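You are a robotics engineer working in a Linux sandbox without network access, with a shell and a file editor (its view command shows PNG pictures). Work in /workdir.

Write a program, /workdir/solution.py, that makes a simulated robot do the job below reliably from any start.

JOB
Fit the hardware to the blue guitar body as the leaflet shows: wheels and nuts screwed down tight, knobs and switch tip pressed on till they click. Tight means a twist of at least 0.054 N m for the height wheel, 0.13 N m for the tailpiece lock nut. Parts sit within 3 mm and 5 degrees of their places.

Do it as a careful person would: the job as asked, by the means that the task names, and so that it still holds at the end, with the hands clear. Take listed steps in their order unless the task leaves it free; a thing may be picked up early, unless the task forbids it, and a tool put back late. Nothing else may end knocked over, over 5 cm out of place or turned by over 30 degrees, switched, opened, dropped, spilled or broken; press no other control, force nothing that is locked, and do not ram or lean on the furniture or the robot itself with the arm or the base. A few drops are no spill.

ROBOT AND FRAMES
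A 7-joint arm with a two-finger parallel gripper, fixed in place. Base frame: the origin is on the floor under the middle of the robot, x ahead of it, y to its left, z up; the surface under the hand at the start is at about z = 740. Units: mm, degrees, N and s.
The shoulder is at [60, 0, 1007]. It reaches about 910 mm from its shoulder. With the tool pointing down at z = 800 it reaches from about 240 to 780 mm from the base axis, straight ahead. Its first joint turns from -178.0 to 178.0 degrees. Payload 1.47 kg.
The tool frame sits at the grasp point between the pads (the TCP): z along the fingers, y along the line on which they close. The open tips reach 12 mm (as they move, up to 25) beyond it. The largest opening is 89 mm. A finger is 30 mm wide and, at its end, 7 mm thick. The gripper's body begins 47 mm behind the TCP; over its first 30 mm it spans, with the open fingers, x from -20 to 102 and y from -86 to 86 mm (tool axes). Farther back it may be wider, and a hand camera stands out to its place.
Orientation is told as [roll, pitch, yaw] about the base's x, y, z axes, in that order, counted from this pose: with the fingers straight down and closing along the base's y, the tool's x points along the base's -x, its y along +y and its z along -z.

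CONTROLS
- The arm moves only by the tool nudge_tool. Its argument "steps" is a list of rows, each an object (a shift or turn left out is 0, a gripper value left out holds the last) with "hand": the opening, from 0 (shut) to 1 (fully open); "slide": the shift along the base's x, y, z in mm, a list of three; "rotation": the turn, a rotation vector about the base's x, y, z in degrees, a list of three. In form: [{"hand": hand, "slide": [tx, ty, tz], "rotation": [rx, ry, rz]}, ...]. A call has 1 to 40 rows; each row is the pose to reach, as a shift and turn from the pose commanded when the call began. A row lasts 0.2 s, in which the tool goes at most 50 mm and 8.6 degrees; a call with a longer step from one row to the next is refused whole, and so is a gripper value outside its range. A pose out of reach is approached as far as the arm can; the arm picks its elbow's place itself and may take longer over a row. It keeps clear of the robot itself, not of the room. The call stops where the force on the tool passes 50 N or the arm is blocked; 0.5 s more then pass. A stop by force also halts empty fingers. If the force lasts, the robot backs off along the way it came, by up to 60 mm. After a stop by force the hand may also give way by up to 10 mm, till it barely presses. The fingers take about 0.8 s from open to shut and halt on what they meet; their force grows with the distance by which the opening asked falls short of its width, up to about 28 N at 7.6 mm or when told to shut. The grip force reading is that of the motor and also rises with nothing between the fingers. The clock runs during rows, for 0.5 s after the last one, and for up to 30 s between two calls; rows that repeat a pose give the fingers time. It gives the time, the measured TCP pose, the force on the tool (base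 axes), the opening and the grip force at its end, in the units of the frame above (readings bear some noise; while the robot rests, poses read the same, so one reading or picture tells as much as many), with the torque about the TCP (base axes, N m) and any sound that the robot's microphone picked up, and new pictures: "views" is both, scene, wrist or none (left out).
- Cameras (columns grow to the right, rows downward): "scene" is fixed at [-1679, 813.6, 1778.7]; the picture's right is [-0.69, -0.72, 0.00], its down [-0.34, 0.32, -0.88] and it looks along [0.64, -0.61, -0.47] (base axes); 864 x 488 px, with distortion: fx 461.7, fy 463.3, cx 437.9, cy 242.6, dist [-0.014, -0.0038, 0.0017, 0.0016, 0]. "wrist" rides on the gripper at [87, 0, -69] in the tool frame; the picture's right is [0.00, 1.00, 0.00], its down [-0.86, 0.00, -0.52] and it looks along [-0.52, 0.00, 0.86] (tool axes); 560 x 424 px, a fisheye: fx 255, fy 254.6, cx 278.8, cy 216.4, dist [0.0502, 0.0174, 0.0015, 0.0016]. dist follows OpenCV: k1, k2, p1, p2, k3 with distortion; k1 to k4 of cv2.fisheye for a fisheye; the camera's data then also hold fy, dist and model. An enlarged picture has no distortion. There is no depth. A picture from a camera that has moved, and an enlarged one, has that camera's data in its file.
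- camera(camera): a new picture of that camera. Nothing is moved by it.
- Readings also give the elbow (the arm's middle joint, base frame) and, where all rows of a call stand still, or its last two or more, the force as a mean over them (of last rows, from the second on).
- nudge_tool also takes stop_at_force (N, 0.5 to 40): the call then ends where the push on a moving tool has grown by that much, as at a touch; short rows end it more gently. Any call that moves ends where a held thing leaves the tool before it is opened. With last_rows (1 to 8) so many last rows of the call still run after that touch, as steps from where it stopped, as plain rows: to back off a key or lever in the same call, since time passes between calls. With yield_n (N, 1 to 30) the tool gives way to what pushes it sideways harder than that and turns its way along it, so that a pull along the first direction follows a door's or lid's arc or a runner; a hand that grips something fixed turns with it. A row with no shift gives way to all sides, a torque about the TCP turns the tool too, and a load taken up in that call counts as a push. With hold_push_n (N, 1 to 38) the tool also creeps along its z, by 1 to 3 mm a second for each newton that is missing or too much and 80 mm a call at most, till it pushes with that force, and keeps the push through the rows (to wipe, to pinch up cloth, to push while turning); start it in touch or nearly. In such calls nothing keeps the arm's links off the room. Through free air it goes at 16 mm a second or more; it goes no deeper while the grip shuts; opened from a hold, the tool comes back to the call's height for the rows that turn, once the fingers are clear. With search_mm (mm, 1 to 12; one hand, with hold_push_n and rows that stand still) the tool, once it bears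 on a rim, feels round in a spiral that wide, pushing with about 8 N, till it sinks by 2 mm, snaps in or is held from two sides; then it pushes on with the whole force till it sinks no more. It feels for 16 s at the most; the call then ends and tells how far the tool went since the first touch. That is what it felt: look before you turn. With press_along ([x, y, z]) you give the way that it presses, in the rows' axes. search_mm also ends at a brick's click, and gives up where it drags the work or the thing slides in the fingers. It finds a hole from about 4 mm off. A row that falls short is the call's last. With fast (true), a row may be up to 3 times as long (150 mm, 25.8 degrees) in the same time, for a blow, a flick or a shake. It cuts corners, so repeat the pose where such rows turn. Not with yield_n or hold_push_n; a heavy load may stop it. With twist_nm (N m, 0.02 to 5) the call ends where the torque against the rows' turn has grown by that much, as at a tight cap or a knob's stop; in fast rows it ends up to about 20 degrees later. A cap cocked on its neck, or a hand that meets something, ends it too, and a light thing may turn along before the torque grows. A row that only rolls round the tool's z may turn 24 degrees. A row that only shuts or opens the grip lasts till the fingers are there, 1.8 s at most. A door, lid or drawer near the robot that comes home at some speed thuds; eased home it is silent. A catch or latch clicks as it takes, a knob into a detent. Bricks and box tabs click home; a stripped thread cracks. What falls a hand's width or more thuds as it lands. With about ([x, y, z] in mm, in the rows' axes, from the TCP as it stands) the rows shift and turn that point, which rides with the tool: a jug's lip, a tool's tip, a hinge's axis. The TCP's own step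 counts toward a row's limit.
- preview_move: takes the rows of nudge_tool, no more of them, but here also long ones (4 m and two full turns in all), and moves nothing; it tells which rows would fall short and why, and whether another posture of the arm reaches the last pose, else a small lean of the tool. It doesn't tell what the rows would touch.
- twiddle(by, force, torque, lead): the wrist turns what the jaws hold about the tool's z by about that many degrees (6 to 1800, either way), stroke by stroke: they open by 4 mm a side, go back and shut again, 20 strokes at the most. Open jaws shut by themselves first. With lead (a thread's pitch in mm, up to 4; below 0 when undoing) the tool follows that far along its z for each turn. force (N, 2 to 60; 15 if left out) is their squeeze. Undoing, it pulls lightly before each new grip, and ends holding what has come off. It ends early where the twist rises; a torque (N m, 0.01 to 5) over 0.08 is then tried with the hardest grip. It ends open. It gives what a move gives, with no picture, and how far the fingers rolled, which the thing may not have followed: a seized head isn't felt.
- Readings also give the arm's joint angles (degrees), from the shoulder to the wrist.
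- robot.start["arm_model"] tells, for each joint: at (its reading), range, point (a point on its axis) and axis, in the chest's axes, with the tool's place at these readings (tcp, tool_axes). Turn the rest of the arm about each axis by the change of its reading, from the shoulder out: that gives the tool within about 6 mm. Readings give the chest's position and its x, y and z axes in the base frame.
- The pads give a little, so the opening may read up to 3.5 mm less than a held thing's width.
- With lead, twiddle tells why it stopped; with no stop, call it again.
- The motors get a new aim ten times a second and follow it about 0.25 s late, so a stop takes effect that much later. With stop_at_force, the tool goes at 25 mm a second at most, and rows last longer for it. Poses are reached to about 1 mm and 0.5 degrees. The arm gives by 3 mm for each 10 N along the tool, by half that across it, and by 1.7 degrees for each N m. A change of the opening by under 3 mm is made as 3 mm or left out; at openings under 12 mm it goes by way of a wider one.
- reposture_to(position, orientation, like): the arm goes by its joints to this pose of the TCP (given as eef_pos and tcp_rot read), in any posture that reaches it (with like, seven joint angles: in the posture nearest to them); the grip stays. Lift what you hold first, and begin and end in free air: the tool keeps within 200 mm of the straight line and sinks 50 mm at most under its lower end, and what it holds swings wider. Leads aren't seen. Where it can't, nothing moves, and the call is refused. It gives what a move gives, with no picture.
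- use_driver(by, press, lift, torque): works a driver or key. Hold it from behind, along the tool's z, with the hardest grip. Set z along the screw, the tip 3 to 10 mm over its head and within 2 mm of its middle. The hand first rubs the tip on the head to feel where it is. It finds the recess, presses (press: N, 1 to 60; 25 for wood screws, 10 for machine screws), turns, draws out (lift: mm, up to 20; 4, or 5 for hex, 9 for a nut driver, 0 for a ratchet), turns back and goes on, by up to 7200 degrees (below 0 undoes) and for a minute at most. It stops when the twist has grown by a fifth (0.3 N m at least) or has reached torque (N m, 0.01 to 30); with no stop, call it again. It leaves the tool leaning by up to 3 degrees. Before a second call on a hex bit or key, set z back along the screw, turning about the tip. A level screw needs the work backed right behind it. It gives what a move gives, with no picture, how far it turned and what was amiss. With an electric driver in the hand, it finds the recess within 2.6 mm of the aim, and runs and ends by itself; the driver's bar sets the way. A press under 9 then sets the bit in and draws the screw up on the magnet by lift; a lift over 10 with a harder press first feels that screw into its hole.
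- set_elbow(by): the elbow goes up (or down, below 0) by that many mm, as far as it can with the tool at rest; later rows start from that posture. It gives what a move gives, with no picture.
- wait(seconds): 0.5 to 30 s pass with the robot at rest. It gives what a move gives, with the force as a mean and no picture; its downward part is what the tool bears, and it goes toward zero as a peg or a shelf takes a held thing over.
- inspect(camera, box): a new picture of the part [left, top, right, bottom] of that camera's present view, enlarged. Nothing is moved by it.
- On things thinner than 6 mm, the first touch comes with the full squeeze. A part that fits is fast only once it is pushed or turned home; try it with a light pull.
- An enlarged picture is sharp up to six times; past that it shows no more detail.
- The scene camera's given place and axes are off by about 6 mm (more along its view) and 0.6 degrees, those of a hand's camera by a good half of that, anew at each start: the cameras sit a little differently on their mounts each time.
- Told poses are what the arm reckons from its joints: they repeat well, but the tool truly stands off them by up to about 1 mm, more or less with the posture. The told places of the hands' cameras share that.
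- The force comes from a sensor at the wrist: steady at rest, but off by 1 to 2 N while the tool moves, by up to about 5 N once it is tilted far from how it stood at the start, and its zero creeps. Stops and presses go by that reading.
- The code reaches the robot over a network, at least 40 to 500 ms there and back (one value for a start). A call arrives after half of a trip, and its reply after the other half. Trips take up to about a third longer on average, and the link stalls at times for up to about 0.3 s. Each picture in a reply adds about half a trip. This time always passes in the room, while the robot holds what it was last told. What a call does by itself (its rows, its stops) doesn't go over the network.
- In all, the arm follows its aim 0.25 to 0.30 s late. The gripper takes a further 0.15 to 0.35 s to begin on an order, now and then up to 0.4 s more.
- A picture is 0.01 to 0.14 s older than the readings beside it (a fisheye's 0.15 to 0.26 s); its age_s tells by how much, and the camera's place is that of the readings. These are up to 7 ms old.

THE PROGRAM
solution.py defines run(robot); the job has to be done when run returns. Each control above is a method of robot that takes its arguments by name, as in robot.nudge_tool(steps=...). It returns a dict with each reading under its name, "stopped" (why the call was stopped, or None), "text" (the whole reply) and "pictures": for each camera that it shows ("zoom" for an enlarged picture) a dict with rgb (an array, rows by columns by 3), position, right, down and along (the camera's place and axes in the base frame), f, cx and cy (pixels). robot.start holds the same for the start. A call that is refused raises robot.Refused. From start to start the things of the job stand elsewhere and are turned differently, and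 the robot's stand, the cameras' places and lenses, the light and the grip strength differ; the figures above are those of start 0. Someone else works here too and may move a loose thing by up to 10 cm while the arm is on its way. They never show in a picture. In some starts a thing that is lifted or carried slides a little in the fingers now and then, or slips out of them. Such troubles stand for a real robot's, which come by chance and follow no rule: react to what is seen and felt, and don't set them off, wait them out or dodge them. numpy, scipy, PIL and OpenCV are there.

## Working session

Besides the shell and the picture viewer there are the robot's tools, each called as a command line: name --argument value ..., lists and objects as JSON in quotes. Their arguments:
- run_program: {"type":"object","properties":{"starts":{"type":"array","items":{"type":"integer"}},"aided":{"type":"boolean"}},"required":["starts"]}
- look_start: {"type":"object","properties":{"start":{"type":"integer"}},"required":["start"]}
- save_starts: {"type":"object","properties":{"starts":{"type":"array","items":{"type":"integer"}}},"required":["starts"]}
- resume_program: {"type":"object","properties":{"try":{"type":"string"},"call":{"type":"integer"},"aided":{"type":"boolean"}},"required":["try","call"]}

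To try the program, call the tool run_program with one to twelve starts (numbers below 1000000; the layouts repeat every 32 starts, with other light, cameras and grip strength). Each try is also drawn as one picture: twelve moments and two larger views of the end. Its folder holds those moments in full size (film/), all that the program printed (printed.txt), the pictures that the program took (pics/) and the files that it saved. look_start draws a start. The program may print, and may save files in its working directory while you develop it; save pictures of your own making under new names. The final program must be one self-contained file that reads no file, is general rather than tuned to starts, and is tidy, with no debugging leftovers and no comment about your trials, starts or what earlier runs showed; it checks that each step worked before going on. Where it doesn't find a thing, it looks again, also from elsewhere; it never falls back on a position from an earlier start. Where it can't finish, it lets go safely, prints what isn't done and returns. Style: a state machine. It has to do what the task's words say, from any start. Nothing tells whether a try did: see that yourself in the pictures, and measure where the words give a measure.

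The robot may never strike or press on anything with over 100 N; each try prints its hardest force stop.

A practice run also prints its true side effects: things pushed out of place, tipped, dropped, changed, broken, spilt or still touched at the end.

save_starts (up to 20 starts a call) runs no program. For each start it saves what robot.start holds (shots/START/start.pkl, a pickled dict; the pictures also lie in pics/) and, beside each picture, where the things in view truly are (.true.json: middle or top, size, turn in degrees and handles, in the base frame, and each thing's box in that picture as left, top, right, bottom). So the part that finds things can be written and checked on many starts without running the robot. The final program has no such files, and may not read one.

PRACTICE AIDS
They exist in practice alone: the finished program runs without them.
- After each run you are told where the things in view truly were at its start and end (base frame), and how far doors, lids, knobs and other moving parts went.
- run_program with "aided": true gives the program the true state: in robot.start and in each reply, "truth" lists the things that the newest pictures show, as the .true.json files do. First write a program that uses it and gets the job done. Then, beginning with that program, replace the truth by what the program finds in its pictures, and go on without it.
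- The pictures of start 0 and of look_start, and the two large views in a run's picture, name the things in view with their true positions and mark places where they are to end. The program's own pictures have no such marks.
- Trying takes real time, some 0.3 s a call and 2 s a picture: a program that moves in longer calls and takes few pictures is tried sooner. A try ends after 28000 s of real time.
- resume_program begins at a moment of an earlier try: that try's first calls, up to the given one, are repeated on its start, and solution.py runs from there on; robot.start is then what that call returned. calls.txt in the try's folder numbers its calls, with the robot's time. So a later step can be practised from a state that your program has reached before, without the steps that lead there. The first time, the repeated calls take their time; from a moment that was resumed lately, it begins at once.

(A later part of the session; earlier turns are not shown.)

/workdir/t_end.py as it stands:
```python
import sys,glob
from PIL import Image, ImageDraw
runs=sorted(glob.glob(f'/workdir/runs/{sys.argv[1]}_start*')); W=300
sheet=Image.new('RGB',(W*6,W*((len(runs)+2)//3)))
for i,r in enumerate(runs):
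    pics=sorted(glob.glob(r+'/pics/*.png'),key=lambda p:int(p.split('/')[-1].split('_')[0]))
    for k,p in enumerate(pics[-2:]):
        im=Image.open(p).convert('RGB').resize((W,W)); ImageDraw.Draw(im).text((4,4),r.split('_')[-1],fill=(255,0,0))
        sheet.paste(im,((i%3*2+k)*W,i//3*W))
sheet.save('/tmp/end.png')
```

run_program --starts '[4002,4006,4009,4014,4016,4017,4018,4020,4021,4026,4027,4030]' --aided false

```text
start 4002: the program ran to its end; ended at 2910 s after 936 calls; force stops 0; side effects: none; picture: runs/063_start4002/film.png
truly, at the start (base frame, mm): gold humbucker middle [73.0, 639.0, 763.0], turned 51.0 degrees; pickup ring middle [174.0, 655.0, 764.0], turned -45.0 degrees; black humbucker middle [344.0, 611.0, 766.0], turned 134.0 degrees; pickup ring middle [231.0, 598.0, 764.0], turned -45.0 degrees; saddle bridge middle [45.0, 556.0, 760.0], turned 121.0 degrees; tailpiece middle [285.0, 759.0, 758.0], turned -179.0 degrees; tailpiece spacer middle [607.0, 126.0, 765.0], turned -45.0 degrees; switch ring middle [672.0, 15.0, 762.0], turned -45.0 degrees; height wheel middle [566.0, 86.0, 764.0], turned -45.0 degrees; height wheel middle [605.0, 47.0, 764.0], turned -45.0 degrees; amber speed knob middle [749.0, 353.0, 747.0], turned 112.0 degrees; black speed knob middle [705.0, 269.0, 760.0], turned -102.0 degrees; black speed knob middle [701.0, 187.0, 760.0], turned -155.0 degrees
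truly, at the end (base frame, mm): gold humbucker middle [395.0, 434.0, 794.0], turned -45.0 degrees; pickup ring middle [395.0, 434.0, 800.0], turned -45.0 degrees; black humbucker middle [468.0, 362.0, 794.0], turned 135.0 degrees; pickup ring middle [468.0, 362.0, 800.0], turned -45.0 degrees; saddle bridge middle [499.0, 330.0, 811.0], turned 135.0 degrees; tailpiece middle [529.0, 299.0, 810.0], turned -45.0 degrees; tailpiece spacer middle [559.0, 328.0, 801.0], turned -61.0 degrees; tailpiece spacer middle [501.0, 271.0, 801.0], turned -57.0 degrees; switch ring middle [441.0, 507.0, 798.0], turned -23.0 degrees; height wheel middle [525.0, 356.0, 801.0], turned -42.0 degrees; tailpiece lock nut middle [559.0, 328.0, 821.0], turned -160.0 degrees; height wheel middle [473.0, 304.0, 801.0], turned -53.0 degrees; tailpiece lock nut middle [501.0, 270.0, 821.0], turned 149.0 degrees; amber speed knob middle [448.0, 257.0, 806.0], turned 85.0 degrees; amber speed knob middle [493.0, 228.0, 806.0], turned 129.0 degrees; black speed knob middle [489.0, 182.0, 806.0], turned -133.0 degrees
Trouble in RESTAGE: the arm did not get where it was sent (stopped in row 11: the held thing left the tool; the commanded pose is now the measured one)
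The switch tip does not sit at its place

start 4006: the program ran to its end; ended at 2533 s after 930 calls; force stops 0; side effects: none; picture: runs/063_start4006/film.png
truly, at the start (base frame, mm): gold humbucker middle [220.0, 630.0, 766.0], turned -45.0 degrees; pickup ring middle [139.0, 549.0, 764.0], turned -45.0 degrees; black humbucker middle [350.0, 544.0, 766.0], turned 133.0 degrees; pickup ring middle [195.0, 492.0, 764.0], turned -45.0 degrees; saddle bridge middle [141.0, 646.0, 754.0], turned -8.0 degrees; tailpiece middle [37.0, 486.0, 758.0], turned -2.0 degrees; tailpiece spacer middle [571.0, 20.0, 765.0], turned -45.0 degrees; tailpiece spacer middle [610.0, -19.0, 765.0], turned -45.0 degrees; switch ring middle [637.0, -91.0, 762.0], turned -45.0 degrees; height wheel middle [531.0, -21.0, 764.0], turned -45.0 degrees; tailpiece lock nut middle [438.0, -39.0, 745.0], turned -94.0 degrees; height wheel middle [570.0, -59.0, 764.0], turned -45.0 degrees; tailpiece lock nut middle [357.0, 41.0, 745.0], turned -66.0 degrees; amber speed knob middle [692.0, 126.0, 760.0], turned -78.0 degrees; amber speed knob middle [657.0, 12.0, 760.0], turned 68.0 degrees; black speed knob middle [682.0, 178.0, 760.0], turned -41.0 degrees
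truly, at the end (base frame, mm): gold humbucker middle [360.0, 328.0, 794.0], turned -45.0 degrees; pickup ring middle [361.0, 329.0, 800.0], turned -45.0 degrees; black humbucker middle [432.0, 255.0, 794.0], turned 135.0 degrees; pickup ring middle [432.0, 256.0, 800.0], turned -45.0 degrees; saddle bridge middle [463.0, 224.0, 811.0], turned -45.0 degrees; tailpiece middle [494.0, 193.0, 810.0], turned -45.0 degrees; tailpiece spacer middle [524.0, 222.0, 801.0], turned -38.0 degrees; tailpiece spacer middle [466.0, 164.0, 801.0], turned -55.0 degrees; switch ring middle [406.0, 401.0, 798.0], turned 42.0 degrees; height wheel middle [489.0, 250.0, 801.0], turned -68.0 degrees; tailpiece lock nut middle [523.0, 222.0, 821.0], turned -99.0 degrees; height wheel middle [437.0, 198.0, 801.0], turned -38.0 degrees; tailpiece lock nut middle [465.0, 164.0, 821.0], turned -148.0 degrees; amber speed knob middle [457.0, 122.0, 806.0], turned -55.0 degrees; amber speed knob middle [412.0, 151.0, 806.0], turned 108.0 degrees; black speed knob middle [405.0, 101.0, 806.0], turned -17.0 degrees
Trouble in PICK: the hand did not come away freely (stopped in row 12: the held thing left the tool; the commanded pose is now the measured one)
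Trouble in HOVER: the arm did not get where it was sent (stopped in row 9: the held thing left the tool; the commanded pose is now the measured one)

start 4009: the program ran to its end; ended at 2328 s after 835 calls; force stops 0; side effects: none; picture: runs/063_start4009/film.png
truly, at the start (base frame, mm): gold humbucker middle [633.0, 501.0, 766.0], turned 73.0 degrees; pickup ring middle [486.0, 490.0, 764.0], turned -90.0 degrees; black humbucker middle [613.0, 364.0, 766.0], turned -109.0 degrees; pickup ring middle [486.0, 410.0, 764.0], turned -90.0 degrees; saddle bridge middle [530.0, 574.0, 746.0], turned 122.0 degrees; tailpiece middle [371.0, 420.0, 758.0], turned -90.0 degrees; tailpiece spacer middle [418.0, -190.0, 765.0], turned -90.0 degrees; tailpiece spacer middle [418.0, -245.0, 765.0], turned -90.0 degrees; switch ring middle [386.0, -315.0, 762.0], turned -90.0 degrees; height wheel middle [361.0, -190.0, 764.0], turned -90.0 degrees; height wheel middle [361.0, -245.0, 764.0], turned -90.0 degrees; tailpiece lock nut middle [316.0, -246.0, 758.0], turned 99.0 degrees; amber speed knob middle [691.0, -208.0, 747.0], turned -167.0 degrees; amber speed knob middle [645.0, -160.0, 760.0], turned -167.0 degrees; black speed knob middle [457.0, -229.0, 760.0], turned -151.0 degrees; black speed knob middle [341.0, -154.0, 760.0], turned -177.0 degrees
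truly, at the end (base frame, mm): gold humbucker middle [486.0, 177.0, 794.0], turned 90.0 degrees; pickup ring middle [486.0, 177.0, 800.0], turned -90.0 degrees; black humbucker middle [485.0, 75.0, 794.0], turned -90.0 degrees; pickup ring middle [485.0, 75.0, 800.0], turned -90.0 degrees; saddle bridge middle [486.0, 31.0, 811.0], turned -90.0 degrees; tailpiece middle [486.0, -13.0, 810.0], turned -90.0 degrees; tailpiece spacer middle [527.0, -14.0, 801.0], turned -88.0 degrees; switch ring middle [570.0, 197.0, 798.0], turned -55.0 degrees; height wheel middle [522.0, 31.0, 801.0], turned -72.0 degrees; tailpiece lock nut middle [444.0, -13.0, 821.0], turned 111.0 degrees; height wheel middle [448.0, 31.0, 801.0], turned -69.0 degrees; tailpiece lock nut middle [526.0, -13.0, 821.0], turned 108.0 degrees; amber speed knob middle [409.0, -37.0, 806.0], turned -27.0 degrees; amber speed knob middle [397.0, 15.0, 806.0], turned -129.0 degrees; black speed knob middle [373.0, -67.0, 806.0], turned -109.0 degrees; black speed knob middle [357.0, -15.0, 806.0], turned -142.0 degrees

start 4014: the program ran to its end; ended at 2866 s after 932 calls; force stops 0; side effects: none; picture: runs/063_start4014/film.png
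truly, at the start (base frame, mm): gold humbucker middle [645.0, 404.0, 761.0], turned -77.0 degrees; pickup ring middle [486.0, 340.0, 764.0], turned -90.0 degrees; black humbucker middle [596.0, 190.0, 766.0], turned -53.0 degrees; pickup ring middle [486.0, 260.0, 764.0], turned -90.0 degrees; saddle bridge middle [338.0, 395.0, 757.0], turned -48.0 degrees; tailpiece middle [371.0, 270.0, 758.0], turned -90.0 degrees; tailpiece spacer middle [418.0, -340.0, 765.0], turned -90.0 degrees; tailpiece spacer middle [418.0, -395.0, 765.0], turned -90.0 degrees; switch ring middle [386.0, -465.0, 762.0], turned -90.0 degrees; height wheel middle [361.0, -340.0, 764.0], turned -90.0 degrees; tailpiece lock nut middle [299.0, -166.0, 748.0], turned -93.0 degrees; height wheel middle [361.0, -395.0, 764.0], turned -90.0 degrees; tailpiece lock nut middle [559.0, -392.0, 758.0], turned -108.0 degrees; amber speed knob middle [677.0, -292.0, 747.0], turned 105.0 degrees; amber speed knob middle [322.0, -354.0, 760.0], turned -160.0 degrees; black speed knob middle [516.0, -383.0, 760.0], turned 26.0 degrees
truly, at the end (base frame, mm): gold humbucker middle [486.0, 26.0, 794.0], turned 90.0 degrees; pickup ring middle [487.0, 26.0, 800.0], turned -90.0 degrees; black humbucker middle [486.0, -75.0, 794.0], turned -90.0 degrees; pickup ring middle [486.0, -76.0, 800.0], turned -90.0 degrees; saddle bridge middle [486.0, -119.0, 811.0], turned -90.0 degrees; tailpiece middle [485.0, -163.0, 810.0], turned -91.0 degrees; tailpiece spacer middle [526.0, -162.0, 801.0], turned -88.0 degrees; switch ring middle [570.0, 47.0, 798.0], turned -53.0 degrees; height wheel middle [523.0, -119.0, 801.0], turned -83.0 degrees; tailpiece lock nut middle [445.0, -163.0, 821.0], turned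 -45.0 degrees; height wheel middle [449.0, -119.0, 801.0], turned -125.0 degrees; tailpiece lock nut middle [527.0, -163.0, 821.0], turned -131.0 degrees; amber speed knob middle [410.0, -187.0, 806.0], turned -131.0 degrees; amber speed knob middle [398.0, -135.0, 806.0], turned -167.0 degrees; black speed knob middle [373.0, -217.0, 806.0], turned 63.0 degrees; black speed knob middle [358.0, -165.0, 806.0], turned 74.0 degrees
Trouble in INSERT: the switch tip has gone down beside its pin

start 4016: the program ran to its end; ended at 2289 s after 828 calls; force stops 0; side effects: none; picture: runs/063_start4016/film.png
truly, at the start (base frame, mm): gold humbucker middle [622.0, 414.0, 766.0], turned 162.0 degrees; pickup ring middle [486.0, 440.0, 764.0], turned -90.0 degrees; black humbucker middle [333.0, 322.0, 766.0], turned 11.0 degrees; pickup ring middle [486.0, 360.0, 764.0], turned -90.0 degrees; saddle bridge middle [340.0, 421.0, 760.0], turned -116.0 degrees; tailpiece middle [408.0, 504.0, 745.0], turned -94.0 degrees; tailpiece spacer middle [418.0, -240.0, 765.0], turned -90.0 degrees; tailpiece spacer middle [418.0, -295.0, 765.0], turned -90.0 degrees; switch ring middle [386.0, -365.0, 762.0], turned -90.0 degrees; height wheel middle [361.0, -240.0, 764.0], turned -90.0 degrees; tailpiece lock nut middle [302.0, -213.0, 745.0], turned -170.0 degrees; height wheel middle [361.0, -295.0, 764.0], turned -90.0 degrees; tailpiece lock nut middle [294.0, -304.0, 745.0], turned -70.0 degrees; amber speed knob middle [659.0, -300.0, 760.0], turned 8.0 degrees; amber speed knob middle [499.0, -223.0, 760.0], turned -179.0 degrees; black speed knob middle [648.0, -203.0, 760.0], turned -60.0 degrees
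truly, at the end (base frame, mm): gold humbucker middle [486.0, 127.0, 794.0], turned 90.0 degrees; pickup ring middle [487.0, 128.0, 800.0], turned -90.0 degrees; black humbucker middle [487.0, 25.0, 794.0], turned -90.0 degrees; pickup ring middle [487.0, 25.0, 800.0], turned -90.0 degrees; saddle bridge middle [486.0, -19.0, 811.0], turned -90.0 degrees; tailpiece middle [486.0, -62.0, 810.0], turned -90.0 degrees; tailpiece spacer middle [527.0, -62.0, 801.0], turned -86.0 degrees; switch ring middle [570.0, 147.0, 798.0], turned -54.0 degrees; height wheel middle [523.0, -19.0, 801.0], turned -88.0 degrees; tailpiece lock nut middle [445.0, -63.0, 821.0], turned 146.0 degrees; height wheel middle [449.0, -19.0, 801.0], turned -89.0 degrees; tailpiece lock nut middle [527.0, -63.0, 821.0], turned -109.0 degrees; amber speed knob middle [398.0, -35.0, 806.0], turned -6.0 degrees; amber speed knob middle [410.0, -87.0, 806.0], turned -175.0 degrees; black speed knob middle [374.0, -117.0, 806.0], turned 0.0 degrees; black speed knob middle [358.0, -65.0, 806.0], turned -104.0 degrees

start 4017: the program ran to its end; ended at 2738 s after 854 calls; force stops 0; side effects: none; picture: runs/063_start4017/film.png
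truly, at the start (base frame, mm): gold humbucker middle [192.0, 730.0, 766.0], turned 103.0 degrees; pickup ring middle [103.0, 584.0, 764.0], turned -45.0 degrees; black humbucker middle [306.0, 581.0, 766.0], turned -54.0 degrees; pickup ring middle [160.0, 528.0, 764.0], turned -45.0 degrees; saddle bridge middle [61.0, 503.0, 760.0], turned -157.0 degrees; tailpiece middle [-42.0, 534.0, 745.0], turned -38.0 degrees; tailpiece spacer middle [536.0, 55.0, 765.0], turned -45.0 degrees; tailpiece spacer middle [575.0, 16.0, 765.0], turned -45.0 degrees; switch ring middle [602.0, -56.0, 762.0], turned -45.0 degrees; height wheel middle [496.0, 15.0, 764.0], turned -45.0 degrees; tailpiece lock nut middle [457.0, 21.0, 758.0], turned 52.0 degrees; height wheel middle [535.0, -24.0, 764.0], turned -45.0 degrees; tailpiece lock nut middle [368.0, 55.0, 745.0], turned -99.0 degrees; amber speed knob middle [598.0, 137.0, 760.0], turned 14.0 degrees; amber speed knob middle [469.0, -21.0, 760.0], turned 155.0 degrees; black speed knob middle [681.0, 108.0, 760.0], turned 21.0 degrees
truly, at the end (base frame, mm): gold humbucker middle [324.0, 363.0, 794.0], turned 135.0 degrees; pickup ring middle [325.0, 363.0, 800.0], turned -45.0 degrees; black humbucker middle [397.0, 290.0, 794.0], turned -45.0 degrees; pickup ring middle [398.0, 290.0, 800.0], turned 135.0 degrees; saddle bridge middle [428.0, 259.0, 811.0], turned 135.0 degrees; tailpiece middle [458.0, 228.0, 810.0], turned -46.0 degrees; tailpiece spacer middle [488.0, 257.0, 801.0], turned -72.0 degrees; tailpiece spacer middle [429.0, 200.0, 801.0], turned -13.0 degrees; switch ring middle [370.0, 436.0, 798.0], turned -25.0 degrees; height wheel middle [454.0, 285.0, 801.0], turned -41.0 degrees; tailpiece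 lock nut middle [488.0, 257.0, 821.0], turned 20.0 degrees; height wheel middle [401.0, 233.0, 801.0], turned -96.0 degrees; tailpiece lock nut middle [429.0, 199.0, 821.0], turned -160.0 degrees; amber speed knob middle [376.0, 186.0, 806.0], turned 5.0 degrees; amber speed knob middle [422.0, 157.0, 806.0], turned 146.0 degrees; black speed knob middle [417.0, 111.0, 806.0], turned -4.0 degrees
Trouble in HOVER: the arm did not get where it was sent (stopped in row 10: the held thing left the tool; the commanded pose is now the measured one)

start 4018: the program ran to its end; ended at 2185 s after 815 calls; force stops 0; side effects: none; picture: runs/063_start4018/film.png
truly, at the start (base frame, mm): gold humbucker middle [219.0, 663.0, 766.0], turned 56.0 degrees; pickup ring middle [174.0, 584.0, 764.0], turned -45.0 degrees; black humbucker middle [303.0, 586.0, 766.0], turned 65.0 degrees; pickup ring middle [231.0, 527.0, 764.0], turned -45.0 degrees; saddle bridge middle [37.0, 479.0, 760.0], turned -166.0 degrees; tailpiece middle [142.0, 453.0, 758.0], turned -45.0 degrees; tailpiece spacer middle [607.0, 55.0, 765.0], turned -45.0 degrees; switch ring middle [672.0, -56.0, 762.0], turned -45.0 degrees; height wheel middle [566.0, 15.0, 764.0], turned -45.0 degrees; tailpiece lock nut middle [753.0, 240.0, 758.0], turned -48.0 degrees; height wheel middle [605.0, -24.0, 764.0], turned -45.0 degrees; tailpiece lock nut middle [793.0, 188.0, 758.0], turned -124.0 degrees; amber speed knob middle [677.0, 81.0, 760.0], turned -45.0 degrees; amber speed knob middle [643.0, 108.0, 760.0], turned -141.0 degrees; black speed knob middle [740.0, 188.0, 760.0], turned -45.0 degrees; black speed knob middle [739.0, 115.0, 760.0], turned -119.0 degrees
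truly, at the end (base frame, mm): gold humbucker middle [396.0, 363.0, 794.0], turned -45.0 degrees; pickup ring middle [396.0, 363.0, 800.0], turned -45.0 degrees; black humbucker middle [468.0, 291.0, 794.0], turned -46.0 degrees; pickup ring middle [467.0, 291.0, 800.0], turned -46.0 degrees; saddle bridge middle [499.0, 260.0, 811.0], turned 135.0 degrees; tailpiece middle [530.0, 229.0, 810.0], turned -45.0 degrees; tailpiece spacer middle [559.0, 257.0, 801.0], turned -41.0 degrees; switch ring middle [441.0, 436.0, 798.0], turned -8.0 degrees; height wheel middle [525.0, 285.0, 801.0], turned -41.0 degrees; tailpiece lock nut middle [559.0, 257.0, 821.0], turned -39.0 degrees; height wheel middle [472.0, 233.0, 801.0], turned -38.0 degrees; tailpiece lock nut middle [501.0, 199.0, 821.0], turned -170.0 degrees; amber speed knob middle [448.0, 186.0, 806.0], turned -40.0 degrees; amber speed knob middle [493.0, 157.0, 806.0], turned -105.0 degrees; black speed knob middle [489.0, 111.0, 806.0], turned -23.0 degrees; black speed knob middle [441.0, 136.0, 806.0], turned -129.0 degrees

start 4020: the program ran to its end; ended at 2513 s after 819 calls; force stops 0; side effects: none; picture: runs/063_start4020/film.png
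truly, at the start (base frame, mm): gold humbucker middle [644.0, 393.0, 766.0], turned -144.0 degrees; pickup ring middle [486.0, 390.0, 764.0], turned -90.0 degrees; black humbucker middle [625.0, 291.0, 766.0], turned -140.0 degrees; pickup ring middle [486.0, 310.0, 764.0], turned -90.0 degrees; saddle bridge middle [316.0, 386.0, 760.0], turned -165.0 degrees; tailpiece middle [371.0, 320.0, 758.0], turned -90.0 degrees; tailpiece spacer middle [418.0, -290.0, 765.0], turned -90.0 degrees; tailpiece spacer middle [418.0, -345.0, 765.0], turned -90.0 degrees; switch ring middle [386.0, -415.0, 762.0], turned -90.0 degrees; height wheel middle [361.0, -290.0, 764.0], turned -90.0 degrees; tailpiece lock nut middle [467.0, -337.0, 758.0], turned -15.0 degrees; height wheel middle [361.0, -345.0, 764.0], turned -90.0 degrees; tailpiece lock nut middle [554.0, -297.0, 758.0], turned 99.0 degrees; amber speed knob middle [301.0, -327.0, 753.0], turned -156.0 degrees; amber speed knob middle [561.0, -255.0, 760.0], turned -106.0 degrees; black speed knob middle [672.0, -356.0, 753.0], turned -107.0 degrees
truly, at the end (base frame, mm): gold humbucker middle [486.0, 77.0, 794.0], turned -90.0 degrees; pickup ring middle [485.0, 77.0, 800.0], turned -90.0 degrees; black humbucker middle [486.0, -25.0, 794.0], turned -90.0 degrees; pickup ring middle [487.0, -26.0, 800.0], turned -90.0 degrees; saddle bridge middle [486.0, -70.0, 811.0], turned 90.0 degrees; tailpiece middle [486.0, -113.0, 810.0], turned -91.0 degrees; tailpiece spacer middle [527.0, -114.0, 801.0], turned -101.0 degrees; switch ring middle [570.0, 96.0, 798.0], turned -55.0 degrees; height wheel middle [523.0, -69.0, 801.0], turned -82.0 degrees; tailpiece lock nut middle [445.0, -113.0, 821.0], turned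 -45.0 degrees; height wheel middle [449.0, -69.0, 801.0], turned -86.0 degrees; tailpiece lock nut middle [527.0, -113.0, 821.0], turned 66.0 degrees; amber speed knob middle [410.0, -137.0, 806.0], turned -157.0 degrees; amber speed knob middle [398.0, -85.0, 806.0], turned -34.0 degrees; black speed knob middle [374.0, -167.0, 806.0], turned -149.0 degrees; black speed knob middle [358.0, -115.0, 806.0], turned 137.0 degrees

start 4021: the program ran to its end; ended at 2335 s after 857 calls; force stops 0; side effects: none; picture: runs/063_start4021/film.png
truly, at the start (base frame, mm): gold humbucker middle [132.0, 622.0, 766.0], turned 129.0 degrees; pickup ring middle [174.0, 725.0, 764.0], turned -45.0 degrees; black humbucker middle [331.0, 738.0, 766.0], turned 141.0 degrees; pickup ring middle [231.0, 669.0, 764.0], turned -45.0 degrees; saddle bridge middle [47.0, 679.0, 756.0], turned -86.0 degrees; tailpiece middle [85.0, 571.0, 758.0], turned 37.0 degrees; tailpiece spacer middle [607.0, 197.0, 765.0], turned -45.0 degrees; tailpiece spacer middle [646.0, 158.0, 765.0], turned -45.0 degrees; switch ring middle [672.0, 86.0, 762.0], turned -45.0 degrees; height wheel middle [566.0, 156.0, 764.0], turned -45.0 degrees; tailpiece lock nut middle [668.0, 319.0, 758.0], turned -68.0 degrees; height wheel middle [605.0, 117.0, 764.0], turned -45.0 degrees; tailpiece lock nut middle [520.0, 109.0, 748.0], turned -54.0 degrees; amber speed knob middle [783.0, 308.0, 760.0], turned 156.0 degrees; black speed knob middle [741.0, 362.0, 760.0], turned -7.0 degrees; black speed knob middle [639.0, 281.0, 760.0], turned 52.0 degrees
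truly, at the end (base frame, mm): gold humbucker middle [394.0, 504.0, 794.0], turned 135.0 degrees; pickup ring middle [174.0, 725.0, 764.0], turned -45.0 degrees; black humbucker middle [467.0, 432.0, 794.0], turned 135.0 degrees; pickup ring middle [285.0, 586.0, 756.0], turned 150.0 degrees; switch ring middle [672.0, 86.0, 762.0], turned -45.0 degrees; body work board middle [460.0, 439.0, 752.0], turned -45.0 degrees; guitar body middle [460.0, 438.0, 788.0], turned -45.0 degrees; flannel middle [447.0, 847.0, 760.0], its own corners [[371.0, 916.0, 741.0], [406.0, 795.0, 742.0], [538.0, 763.0, 754.0], [428.0, 965.0, 741.0]], 30% lying open; vibrato handle middle [255.0, 513.0, 446.0], turned -45.0 degrees
Trouble in RESTAGE: the arm did not get where it was sent (stopped in row 7: the held thing left the tool; the commanded pose is now the measured one)
Trouble in RESTAGE: the arm did not get where it was sent (stopped in row 9: the held thing left the tool; the commanded pose is now the measured one)
Trouble in RESTAGE: the arm did not get where it was sent (stopped in row 6: the held thing left the tool; the commanded pose is now the measured one)
Not done: the pickup ring at (11, 0) on the body
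Not done: the pickup ring at (-91, 0) on the body
Not done: the amber knob at (71, -88) on the body
Not done: the amber knob at (123, -76) on the body
Not done: the black knob at (101, -128) on the body
Not done: the black knob at (153, -112) on the body
Not done: the switch ring at (-111, 84) on the body
Not done: the switch tip at (-111, 84) on the body

start 4026: the program ran to its end; ended at 2775 s after 901 calls; force stops 0; side effects: none; picture: runs/063_start4026/film.png
truly, at the start (base frame, mm): gold humbucker middle [787.0, 383.0, 761.0], turned -96.0 degrees; pickup ring middle [586.0, 340.0, 764.0], turned -90.0 degrees; black humbucker middle [721.0, 184.0, 766.0], turned 74.0 degrees; pickup ring middle [586.0, 260.0, 764.0], turned -90.0 degrees; saddle bridge middle [484.0, 379.0, 760.0], turned 142.0 degrees; tailpiece middle [423.0, 406.0, 755.0], turned 172.0 degrees; tailpiece spacer middle [518.0, -340.0, 765.0], turned -90.0 degrees; tailpiece spacer middle [518.0, -395.0, 765.0], turned -90.0 degrees; switch ring middle [486.0, -465.0, 762.0], turned -90.0 degrees; height wheel middle [461.0, -340.0, 764.0], turned -90.0 degrees; tailpiece lock nut middle [399.0, -246.0, 745.0], turned -36.0 degrees; height wheel middle [461.0, -395.0, 764.0], turned -90.0 degrees; tailpiece lock nut middle [576.0, -395.0, 758.0], turned -90.0 degrees; amber speed knob middle [641.0, -340.0, 760.0], turned -90.0 degrees; amber speed knob middle [614.0, -394.0, 760.0], turned 179.0 degrees; black speed knob middle [709.0, -402.0, 760.0], turned 139.0 degrees
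truly, at the end (base frame, mm): gold humbucker middle [587.0, 27.0, 794.0], turned -90.0 degrees; pickup ring middle [587.0, 27.0, 800.0], turned -90.0 degrees; black humbucker middle [586.0, -75.0, 794.0], turned 90.0 degrees; pickup ring middle [587.0, -75.0, 800.0], turned -90.0 degrees; saddle bridge middle [586.0, -120.0, 811.0], turned 90.0 degrees; tailpiece middle [586.0, -163.0, 810.0], turned 89.0 degrees; tailpiece spacer middle [628.0, -163.0, 801.0], turned 117.0 degrees; switch ring middle [670.0, 47.0, 798.0], turned -70.0 degrees; height wheel middle [623.0, -119.0, 801.0], turned -91.0 degrees; tailpiece lock nut middle [627.0, -163.0, 821.0], turned -93.0 degrees; height wheel middle [549.0, -119.0, 801.0], turned -49.0 degrees; tailpiece lock nut middle [545.0, -163.0, 821.0], turned -119.0 degrees; amber speed knob middle [498.0, -135.0, 806.0], turned -62.0 degrees; amber speed knob middle [510.0, -187.0, 806.0], turned 152.0 degrees; black speed knob middle [458.0, -165.0, 806.0], turned 141.0 degrees; black speed knob middle [474.0, -217.0, 806.0], turned 147.0 degrees
Trouble in HOVER: the arm did not get where it was sent (stopped in row 17: the held thing left the tool; the commanded pose is now the measured one)
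Trouble in HOVER: the arm did not get where it was sent (stopped in row 15: the held thing left the tool; the commanded pose is now the measured one)

start 4027: the program ran to its end; ended at 2379 s after 861 calls; force stops 0; side effects: none; picture: runs/063_start4027/film.png
truly, at the start (base frame, mm): gold humbucker middle [149.0, 731.0, 753.0], turned 132.0 degrees; pickup ring middle [139.0, 619.0, 764.0], turned -45.0 degrees; black humbucker middle [265.0, 627.0, 766.0], turned 140.0 degrees; pickup ring middle [195.0, 563.0, 764.0], turned -45.0 degrees; saddle bridge middle [50.0, 619.0, 747.0], turned 117.0 degrees; tailpiece middle [85.0, 506.0, 758.0], turned 143.0 degrees; tailpiece spacer middle [571.0, 91.0, 765.0], turned -45.0 degrees; switch ring middle [637.0, -21.0, 762.0], turned -45.0 degrees; height wheel middle [531.0, 50.0, 764.0], turned -45.0 degrees; tailpiece lock nut middle [464.0, 32.0, 748.0], turned -60.0 degrees; height wheel middle [570.0, 11.0, 764.0], turned -45.0 degrees; amber speed knob middle [767.0, 260.0, 752.0], turned -38.0 degrees; amber speed knob middle [602.0, 148.0, 760.0], turned 1.0 degrees; black speed knob middle [672.0, 164.0, 760.0], turned 3.0 degrees; black speed knob middle [699.0, 226.0, 760.0], turned -128.0 degrees; guitar body middle [425.0, 332.0, 788.0], turned -45.0 degrees
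truly, at the end (base frame, mm): gold humbucker middle [360.0, 398.0, 794.0], turned 135.0 degrees; pickup ring middle [360.0, 398.0, 800.0], turned -45.0 degrees; black humbucker middle [432.0, 326.0, 794.0], turned 135.0 degrees; pickup ring middle [432.0, 326.0, 800.0], turned -45.0 degrees; saddle bridge middle [463.0, 294.0, 811.0], turned -45.0 degrees; tailpiece middle [494.0, 264.0, 810.0], turned 135.0 degrees; tailpiece spacer middle [523.0, 293.0, 801.0], turned -58.0 degrees; switch ring middle [406.0, 471.0, 798.0], turned -10.0 degrees; height wheel middle [489.0, 321.0, 801.0], turned -57.0 degrees; tailpiece lock nut middle [465.0, 235.0, 821.0], turned 129.0 degrees; height wheel middle [437.0, 269.0, 801.0], turned -42.0 degrees; tailpiece lock nut middle [523.0, 292.0, 821.0], turned 64.0 degrees; amber speed knob middle [457.0, 193.0, 806.0], turned -33.0 degrees; amber speed knob middle [412.0, 221.0, 806.0], turned 68.0 degrees; black speed knob middle [405.0, 172.0, 806.0], turned 42.0 degrees; black speed knob middle [453.0, 146.0, 806.0], turned -156.0 degrees

start 4030: the program ran to its end; ended at 2305 s after 847 calls; force stops 0; side effects: none; picture: runs/063_start4030/film.png
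truly, at the start (base frame, mm): gold humbucker middle [587.0, 334.0, 766.0], turned -174.0 degrees; pickup ring middle [436.0, 340.0, 764.0], turned -90.0 degrees; black humbucker middle [538.0, 231.0, 766.0], turned 1.0 degrees; pickup ring middle [436.0, 260.0, 764.0], turned -90.0 degrees; saddle bridge middle [306.0, 397.0, 747.0], turned 92.0 degrees; tailpiece middle [304.0, 282.0, 758.0], turned 71.0 degrees; tailpiece spacer middle [368.0, -340.0, 765.0], turned -90.0 degrees; tailpiece spacer middle [368.0, -395.0, 765.0], turned -90.0 degrees; switch ring middle [336.0, -465.0, 762.0], turned -90.0 degrees; height wheel middle [311.0, -340.0, 764.0], turned -90.0 degrees; tailpiece lock nut middle [247.0, -184.0, 745.0], turned -160.0 degrees; height wheel middle [311.0, -395.0, 764.0], turned -90.0 degrees; tailpiece lock nut middle [262.0, -317.0, 758.0], turned -27.0 degrees; amber speed knob middle [461.0, -322.0, 760.0], turned 80.0 degrees; amber speed knob middle [538.0, -402.0, 760.0], turned -62.0 degrees; black speed knob middle [627.0, -199.0, 747.0], turned -48.0 degrees
truly, at the end (base frame, mm): gold humbucker middle [436.0, 27.0, 794.0], turned 90.0 degrees; pickup ring middle [436.0, 26.0, 800.0], turned -90.0 degrees; black humbucker middle [437.0, -75.0, 794.0], turned -90.0 degrees; pickup ring middle [437.0, -75.0, 800.0], turned -90.0 degrees; saddle bridge middle [436.0, -120.0, 811.0], turned 90.0 degrees; tailpiece middle [436.0, -163.0, 810.0], turned 90.0 degrees; tailpiece spacer middle [478.0, -163.0, 801.0], turned -84.0 degrees; switch ring middle [520.0, 48.0, 798.0], turned -55.0 degrees; height wheel middle [473.0, -119.0, 801.0], turned -82.0 degrees; tailpiece lock nut middle [477.0, -163.0, 821.0], turned -43.0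 degrees; height wheel middle [399.0, -119.0, 801.0], turned -83.0 degrees; tailpiece lock nut middle [395.0, -163.0, 821.0], turned -50.0 degrees; amber speed knob middle [360.0, -187.0, 806.0], turned 67.0 degrees; amber speed knob middle [348.0, -135.0, 806.0], turned -83.0 degrees; black speed knob middle [308.0, -165.0, 806.0], turned 64.0 degrees; black speed knob middle [324.0, -217.0, 806.0], turned 160.0 degrees
```

```bash
cd /workdir; python3 t_end.py 063; tail -150 runs/063_start4021/calls.txt | cut -c1-170 | grep -v inspect | tail -120
```

```text
708 1985.6 s nudge_tool
709 1987.4 s nudge_tool
711 1991.4 s nudge_tool
712 1992.2 s set_elbow
714 1997.0 s nudge_tool
716 2000.3 s nudge_tool
718 2005.0 s nudge_tool
719 2007.0 s nudge_tool
720 2008.8 s nudge_tool
721 2012.0 s nudge_tool
722 2014.2 s nudge_tool
723 2018.8 s nudge_tool
724 2020.9 s nudge_tool
725 2022.5 s nudge_tool
726 2025.7 s nudge_tool
727 2027.5 s nudge_tool
729 2031.7 s nudge_tool
730 2032.5 s set_elbow
732 2037.9 s nudge_tool
734 2042.3 s nudge_tool
735 2043.5 s set_elbow
737 2048.2 s nudge_tool
738 2050.2 s nudge_tool
739 2052.0 s nudge_tool
740 2055.4 s nudge_tool
741 2056.9 s nudge_tool
742 2061.4 s nudge_tool
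743 2063.4 s nudge_tool
744 2065.0 s nudge_tool
745 2068.2 s nudge_tool
746 2070.2 s nudge_tool
748 2074.3 s nudge_tool
750 2079.7 s nudge_tool
752 2084.2 s nudge_tool
754 2088.9 s nudge_tool
755 2090.9 s nudge_tool
756 2092.7 s nudge_tool
757 2095.9 s nudge_tool
758 2098.5 s nudge_tool
759 2103.1 s nudge_tool
760 2105.1 s nudge_tool
761 2106.7 s nudge_tool
762 2109.8 s nudge_tool
763 2111.9 s nudge_tool
765 2115.8 s nudge_tool
767 2120.3 s nudge_tool
769 2127.8 s nudge_tool
770 2131.0 s nudge_tool
771 2132.2 s set_elbow
773 2136.9 s nudge_tool
774 2138.7 s nudge_tool
775 2140.3 s nudge_tool
776 2143.5 s nudge_tool
777 2149.2 s nudge_tool
778 2153.7 s nudge_tool
779 2155.7 s nudge_tool
780 2157.3 s nudge_tool
781 2160.5 s nudge_tool
782 2162.3 s nudge_tool
784 2166.2 s nudge_tool
786 2171.0 s nudge_tool
787 2171.8 s set_elbow
789 2175.0 s nudge_tool
791 2179.7 s nudge_tool
792 2181.7 s nudge_tool
793 2183.3 s nudge_tool
794 2186.4 s nudge_tool
795 2187.9 s nudge_tool
796 2192.4 s nudge_tool
797 2194.2 s nudge_tool
798 2195.8 s nudge_tool
799 2199.0 s nudge_tool
800 2200.8 s nudge_tool
802 2204.8 s nudge_tool
804 2209.5 s nudge_tool
806 2212.6 s nudge_tool
808 2217.4 s nudge_tool
809 2219.4 s nudge_tool
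810 2221.2 s nudge_tool
811 2224.3 s nudge_tool
812 2226.5 s nudge_tool
813 2228.4 s nudge_tool
815 2232.5 s nudge_tool
817 2236.4 s nudge_tool
819 2241.1 s nudge_tool
821 2245.9 s nudge_tool
822 2247.7 s nudge_tool
823 2249.8 s nudge_tool
824 2253.0 s nudge_tool
825 2254.5 s nudge_tool
826 2257.7 s nudge_tool
827 2259.3 s nudge_tool
829 2263.4 s nudge_tool
831 2268.8 s nudge_tool
833 2272.1 s nudge_tool
835 2274.4 s nudge_tool
837 2278.5 s nudge_tool
839 2283.6 s nudge_tool
841 2296.7 s nudge_tool
843 2301.4 s nudge_tool
844 2303.4 s nudge_tool
845 2305.2 s nudge_tool
846 2308.3 s nudge_tool
847 2310.2 s nudge_tool
848 2314.8 s nudge_tool
849 2317.8 s nudge_tool
850 2320.1 s nudge_tool
851 2323.3 s nudge_tool
852 2325.6 s nudge_tool
854 2329.7 s nudge_tool
856 2335.0 s nudge_tool
```

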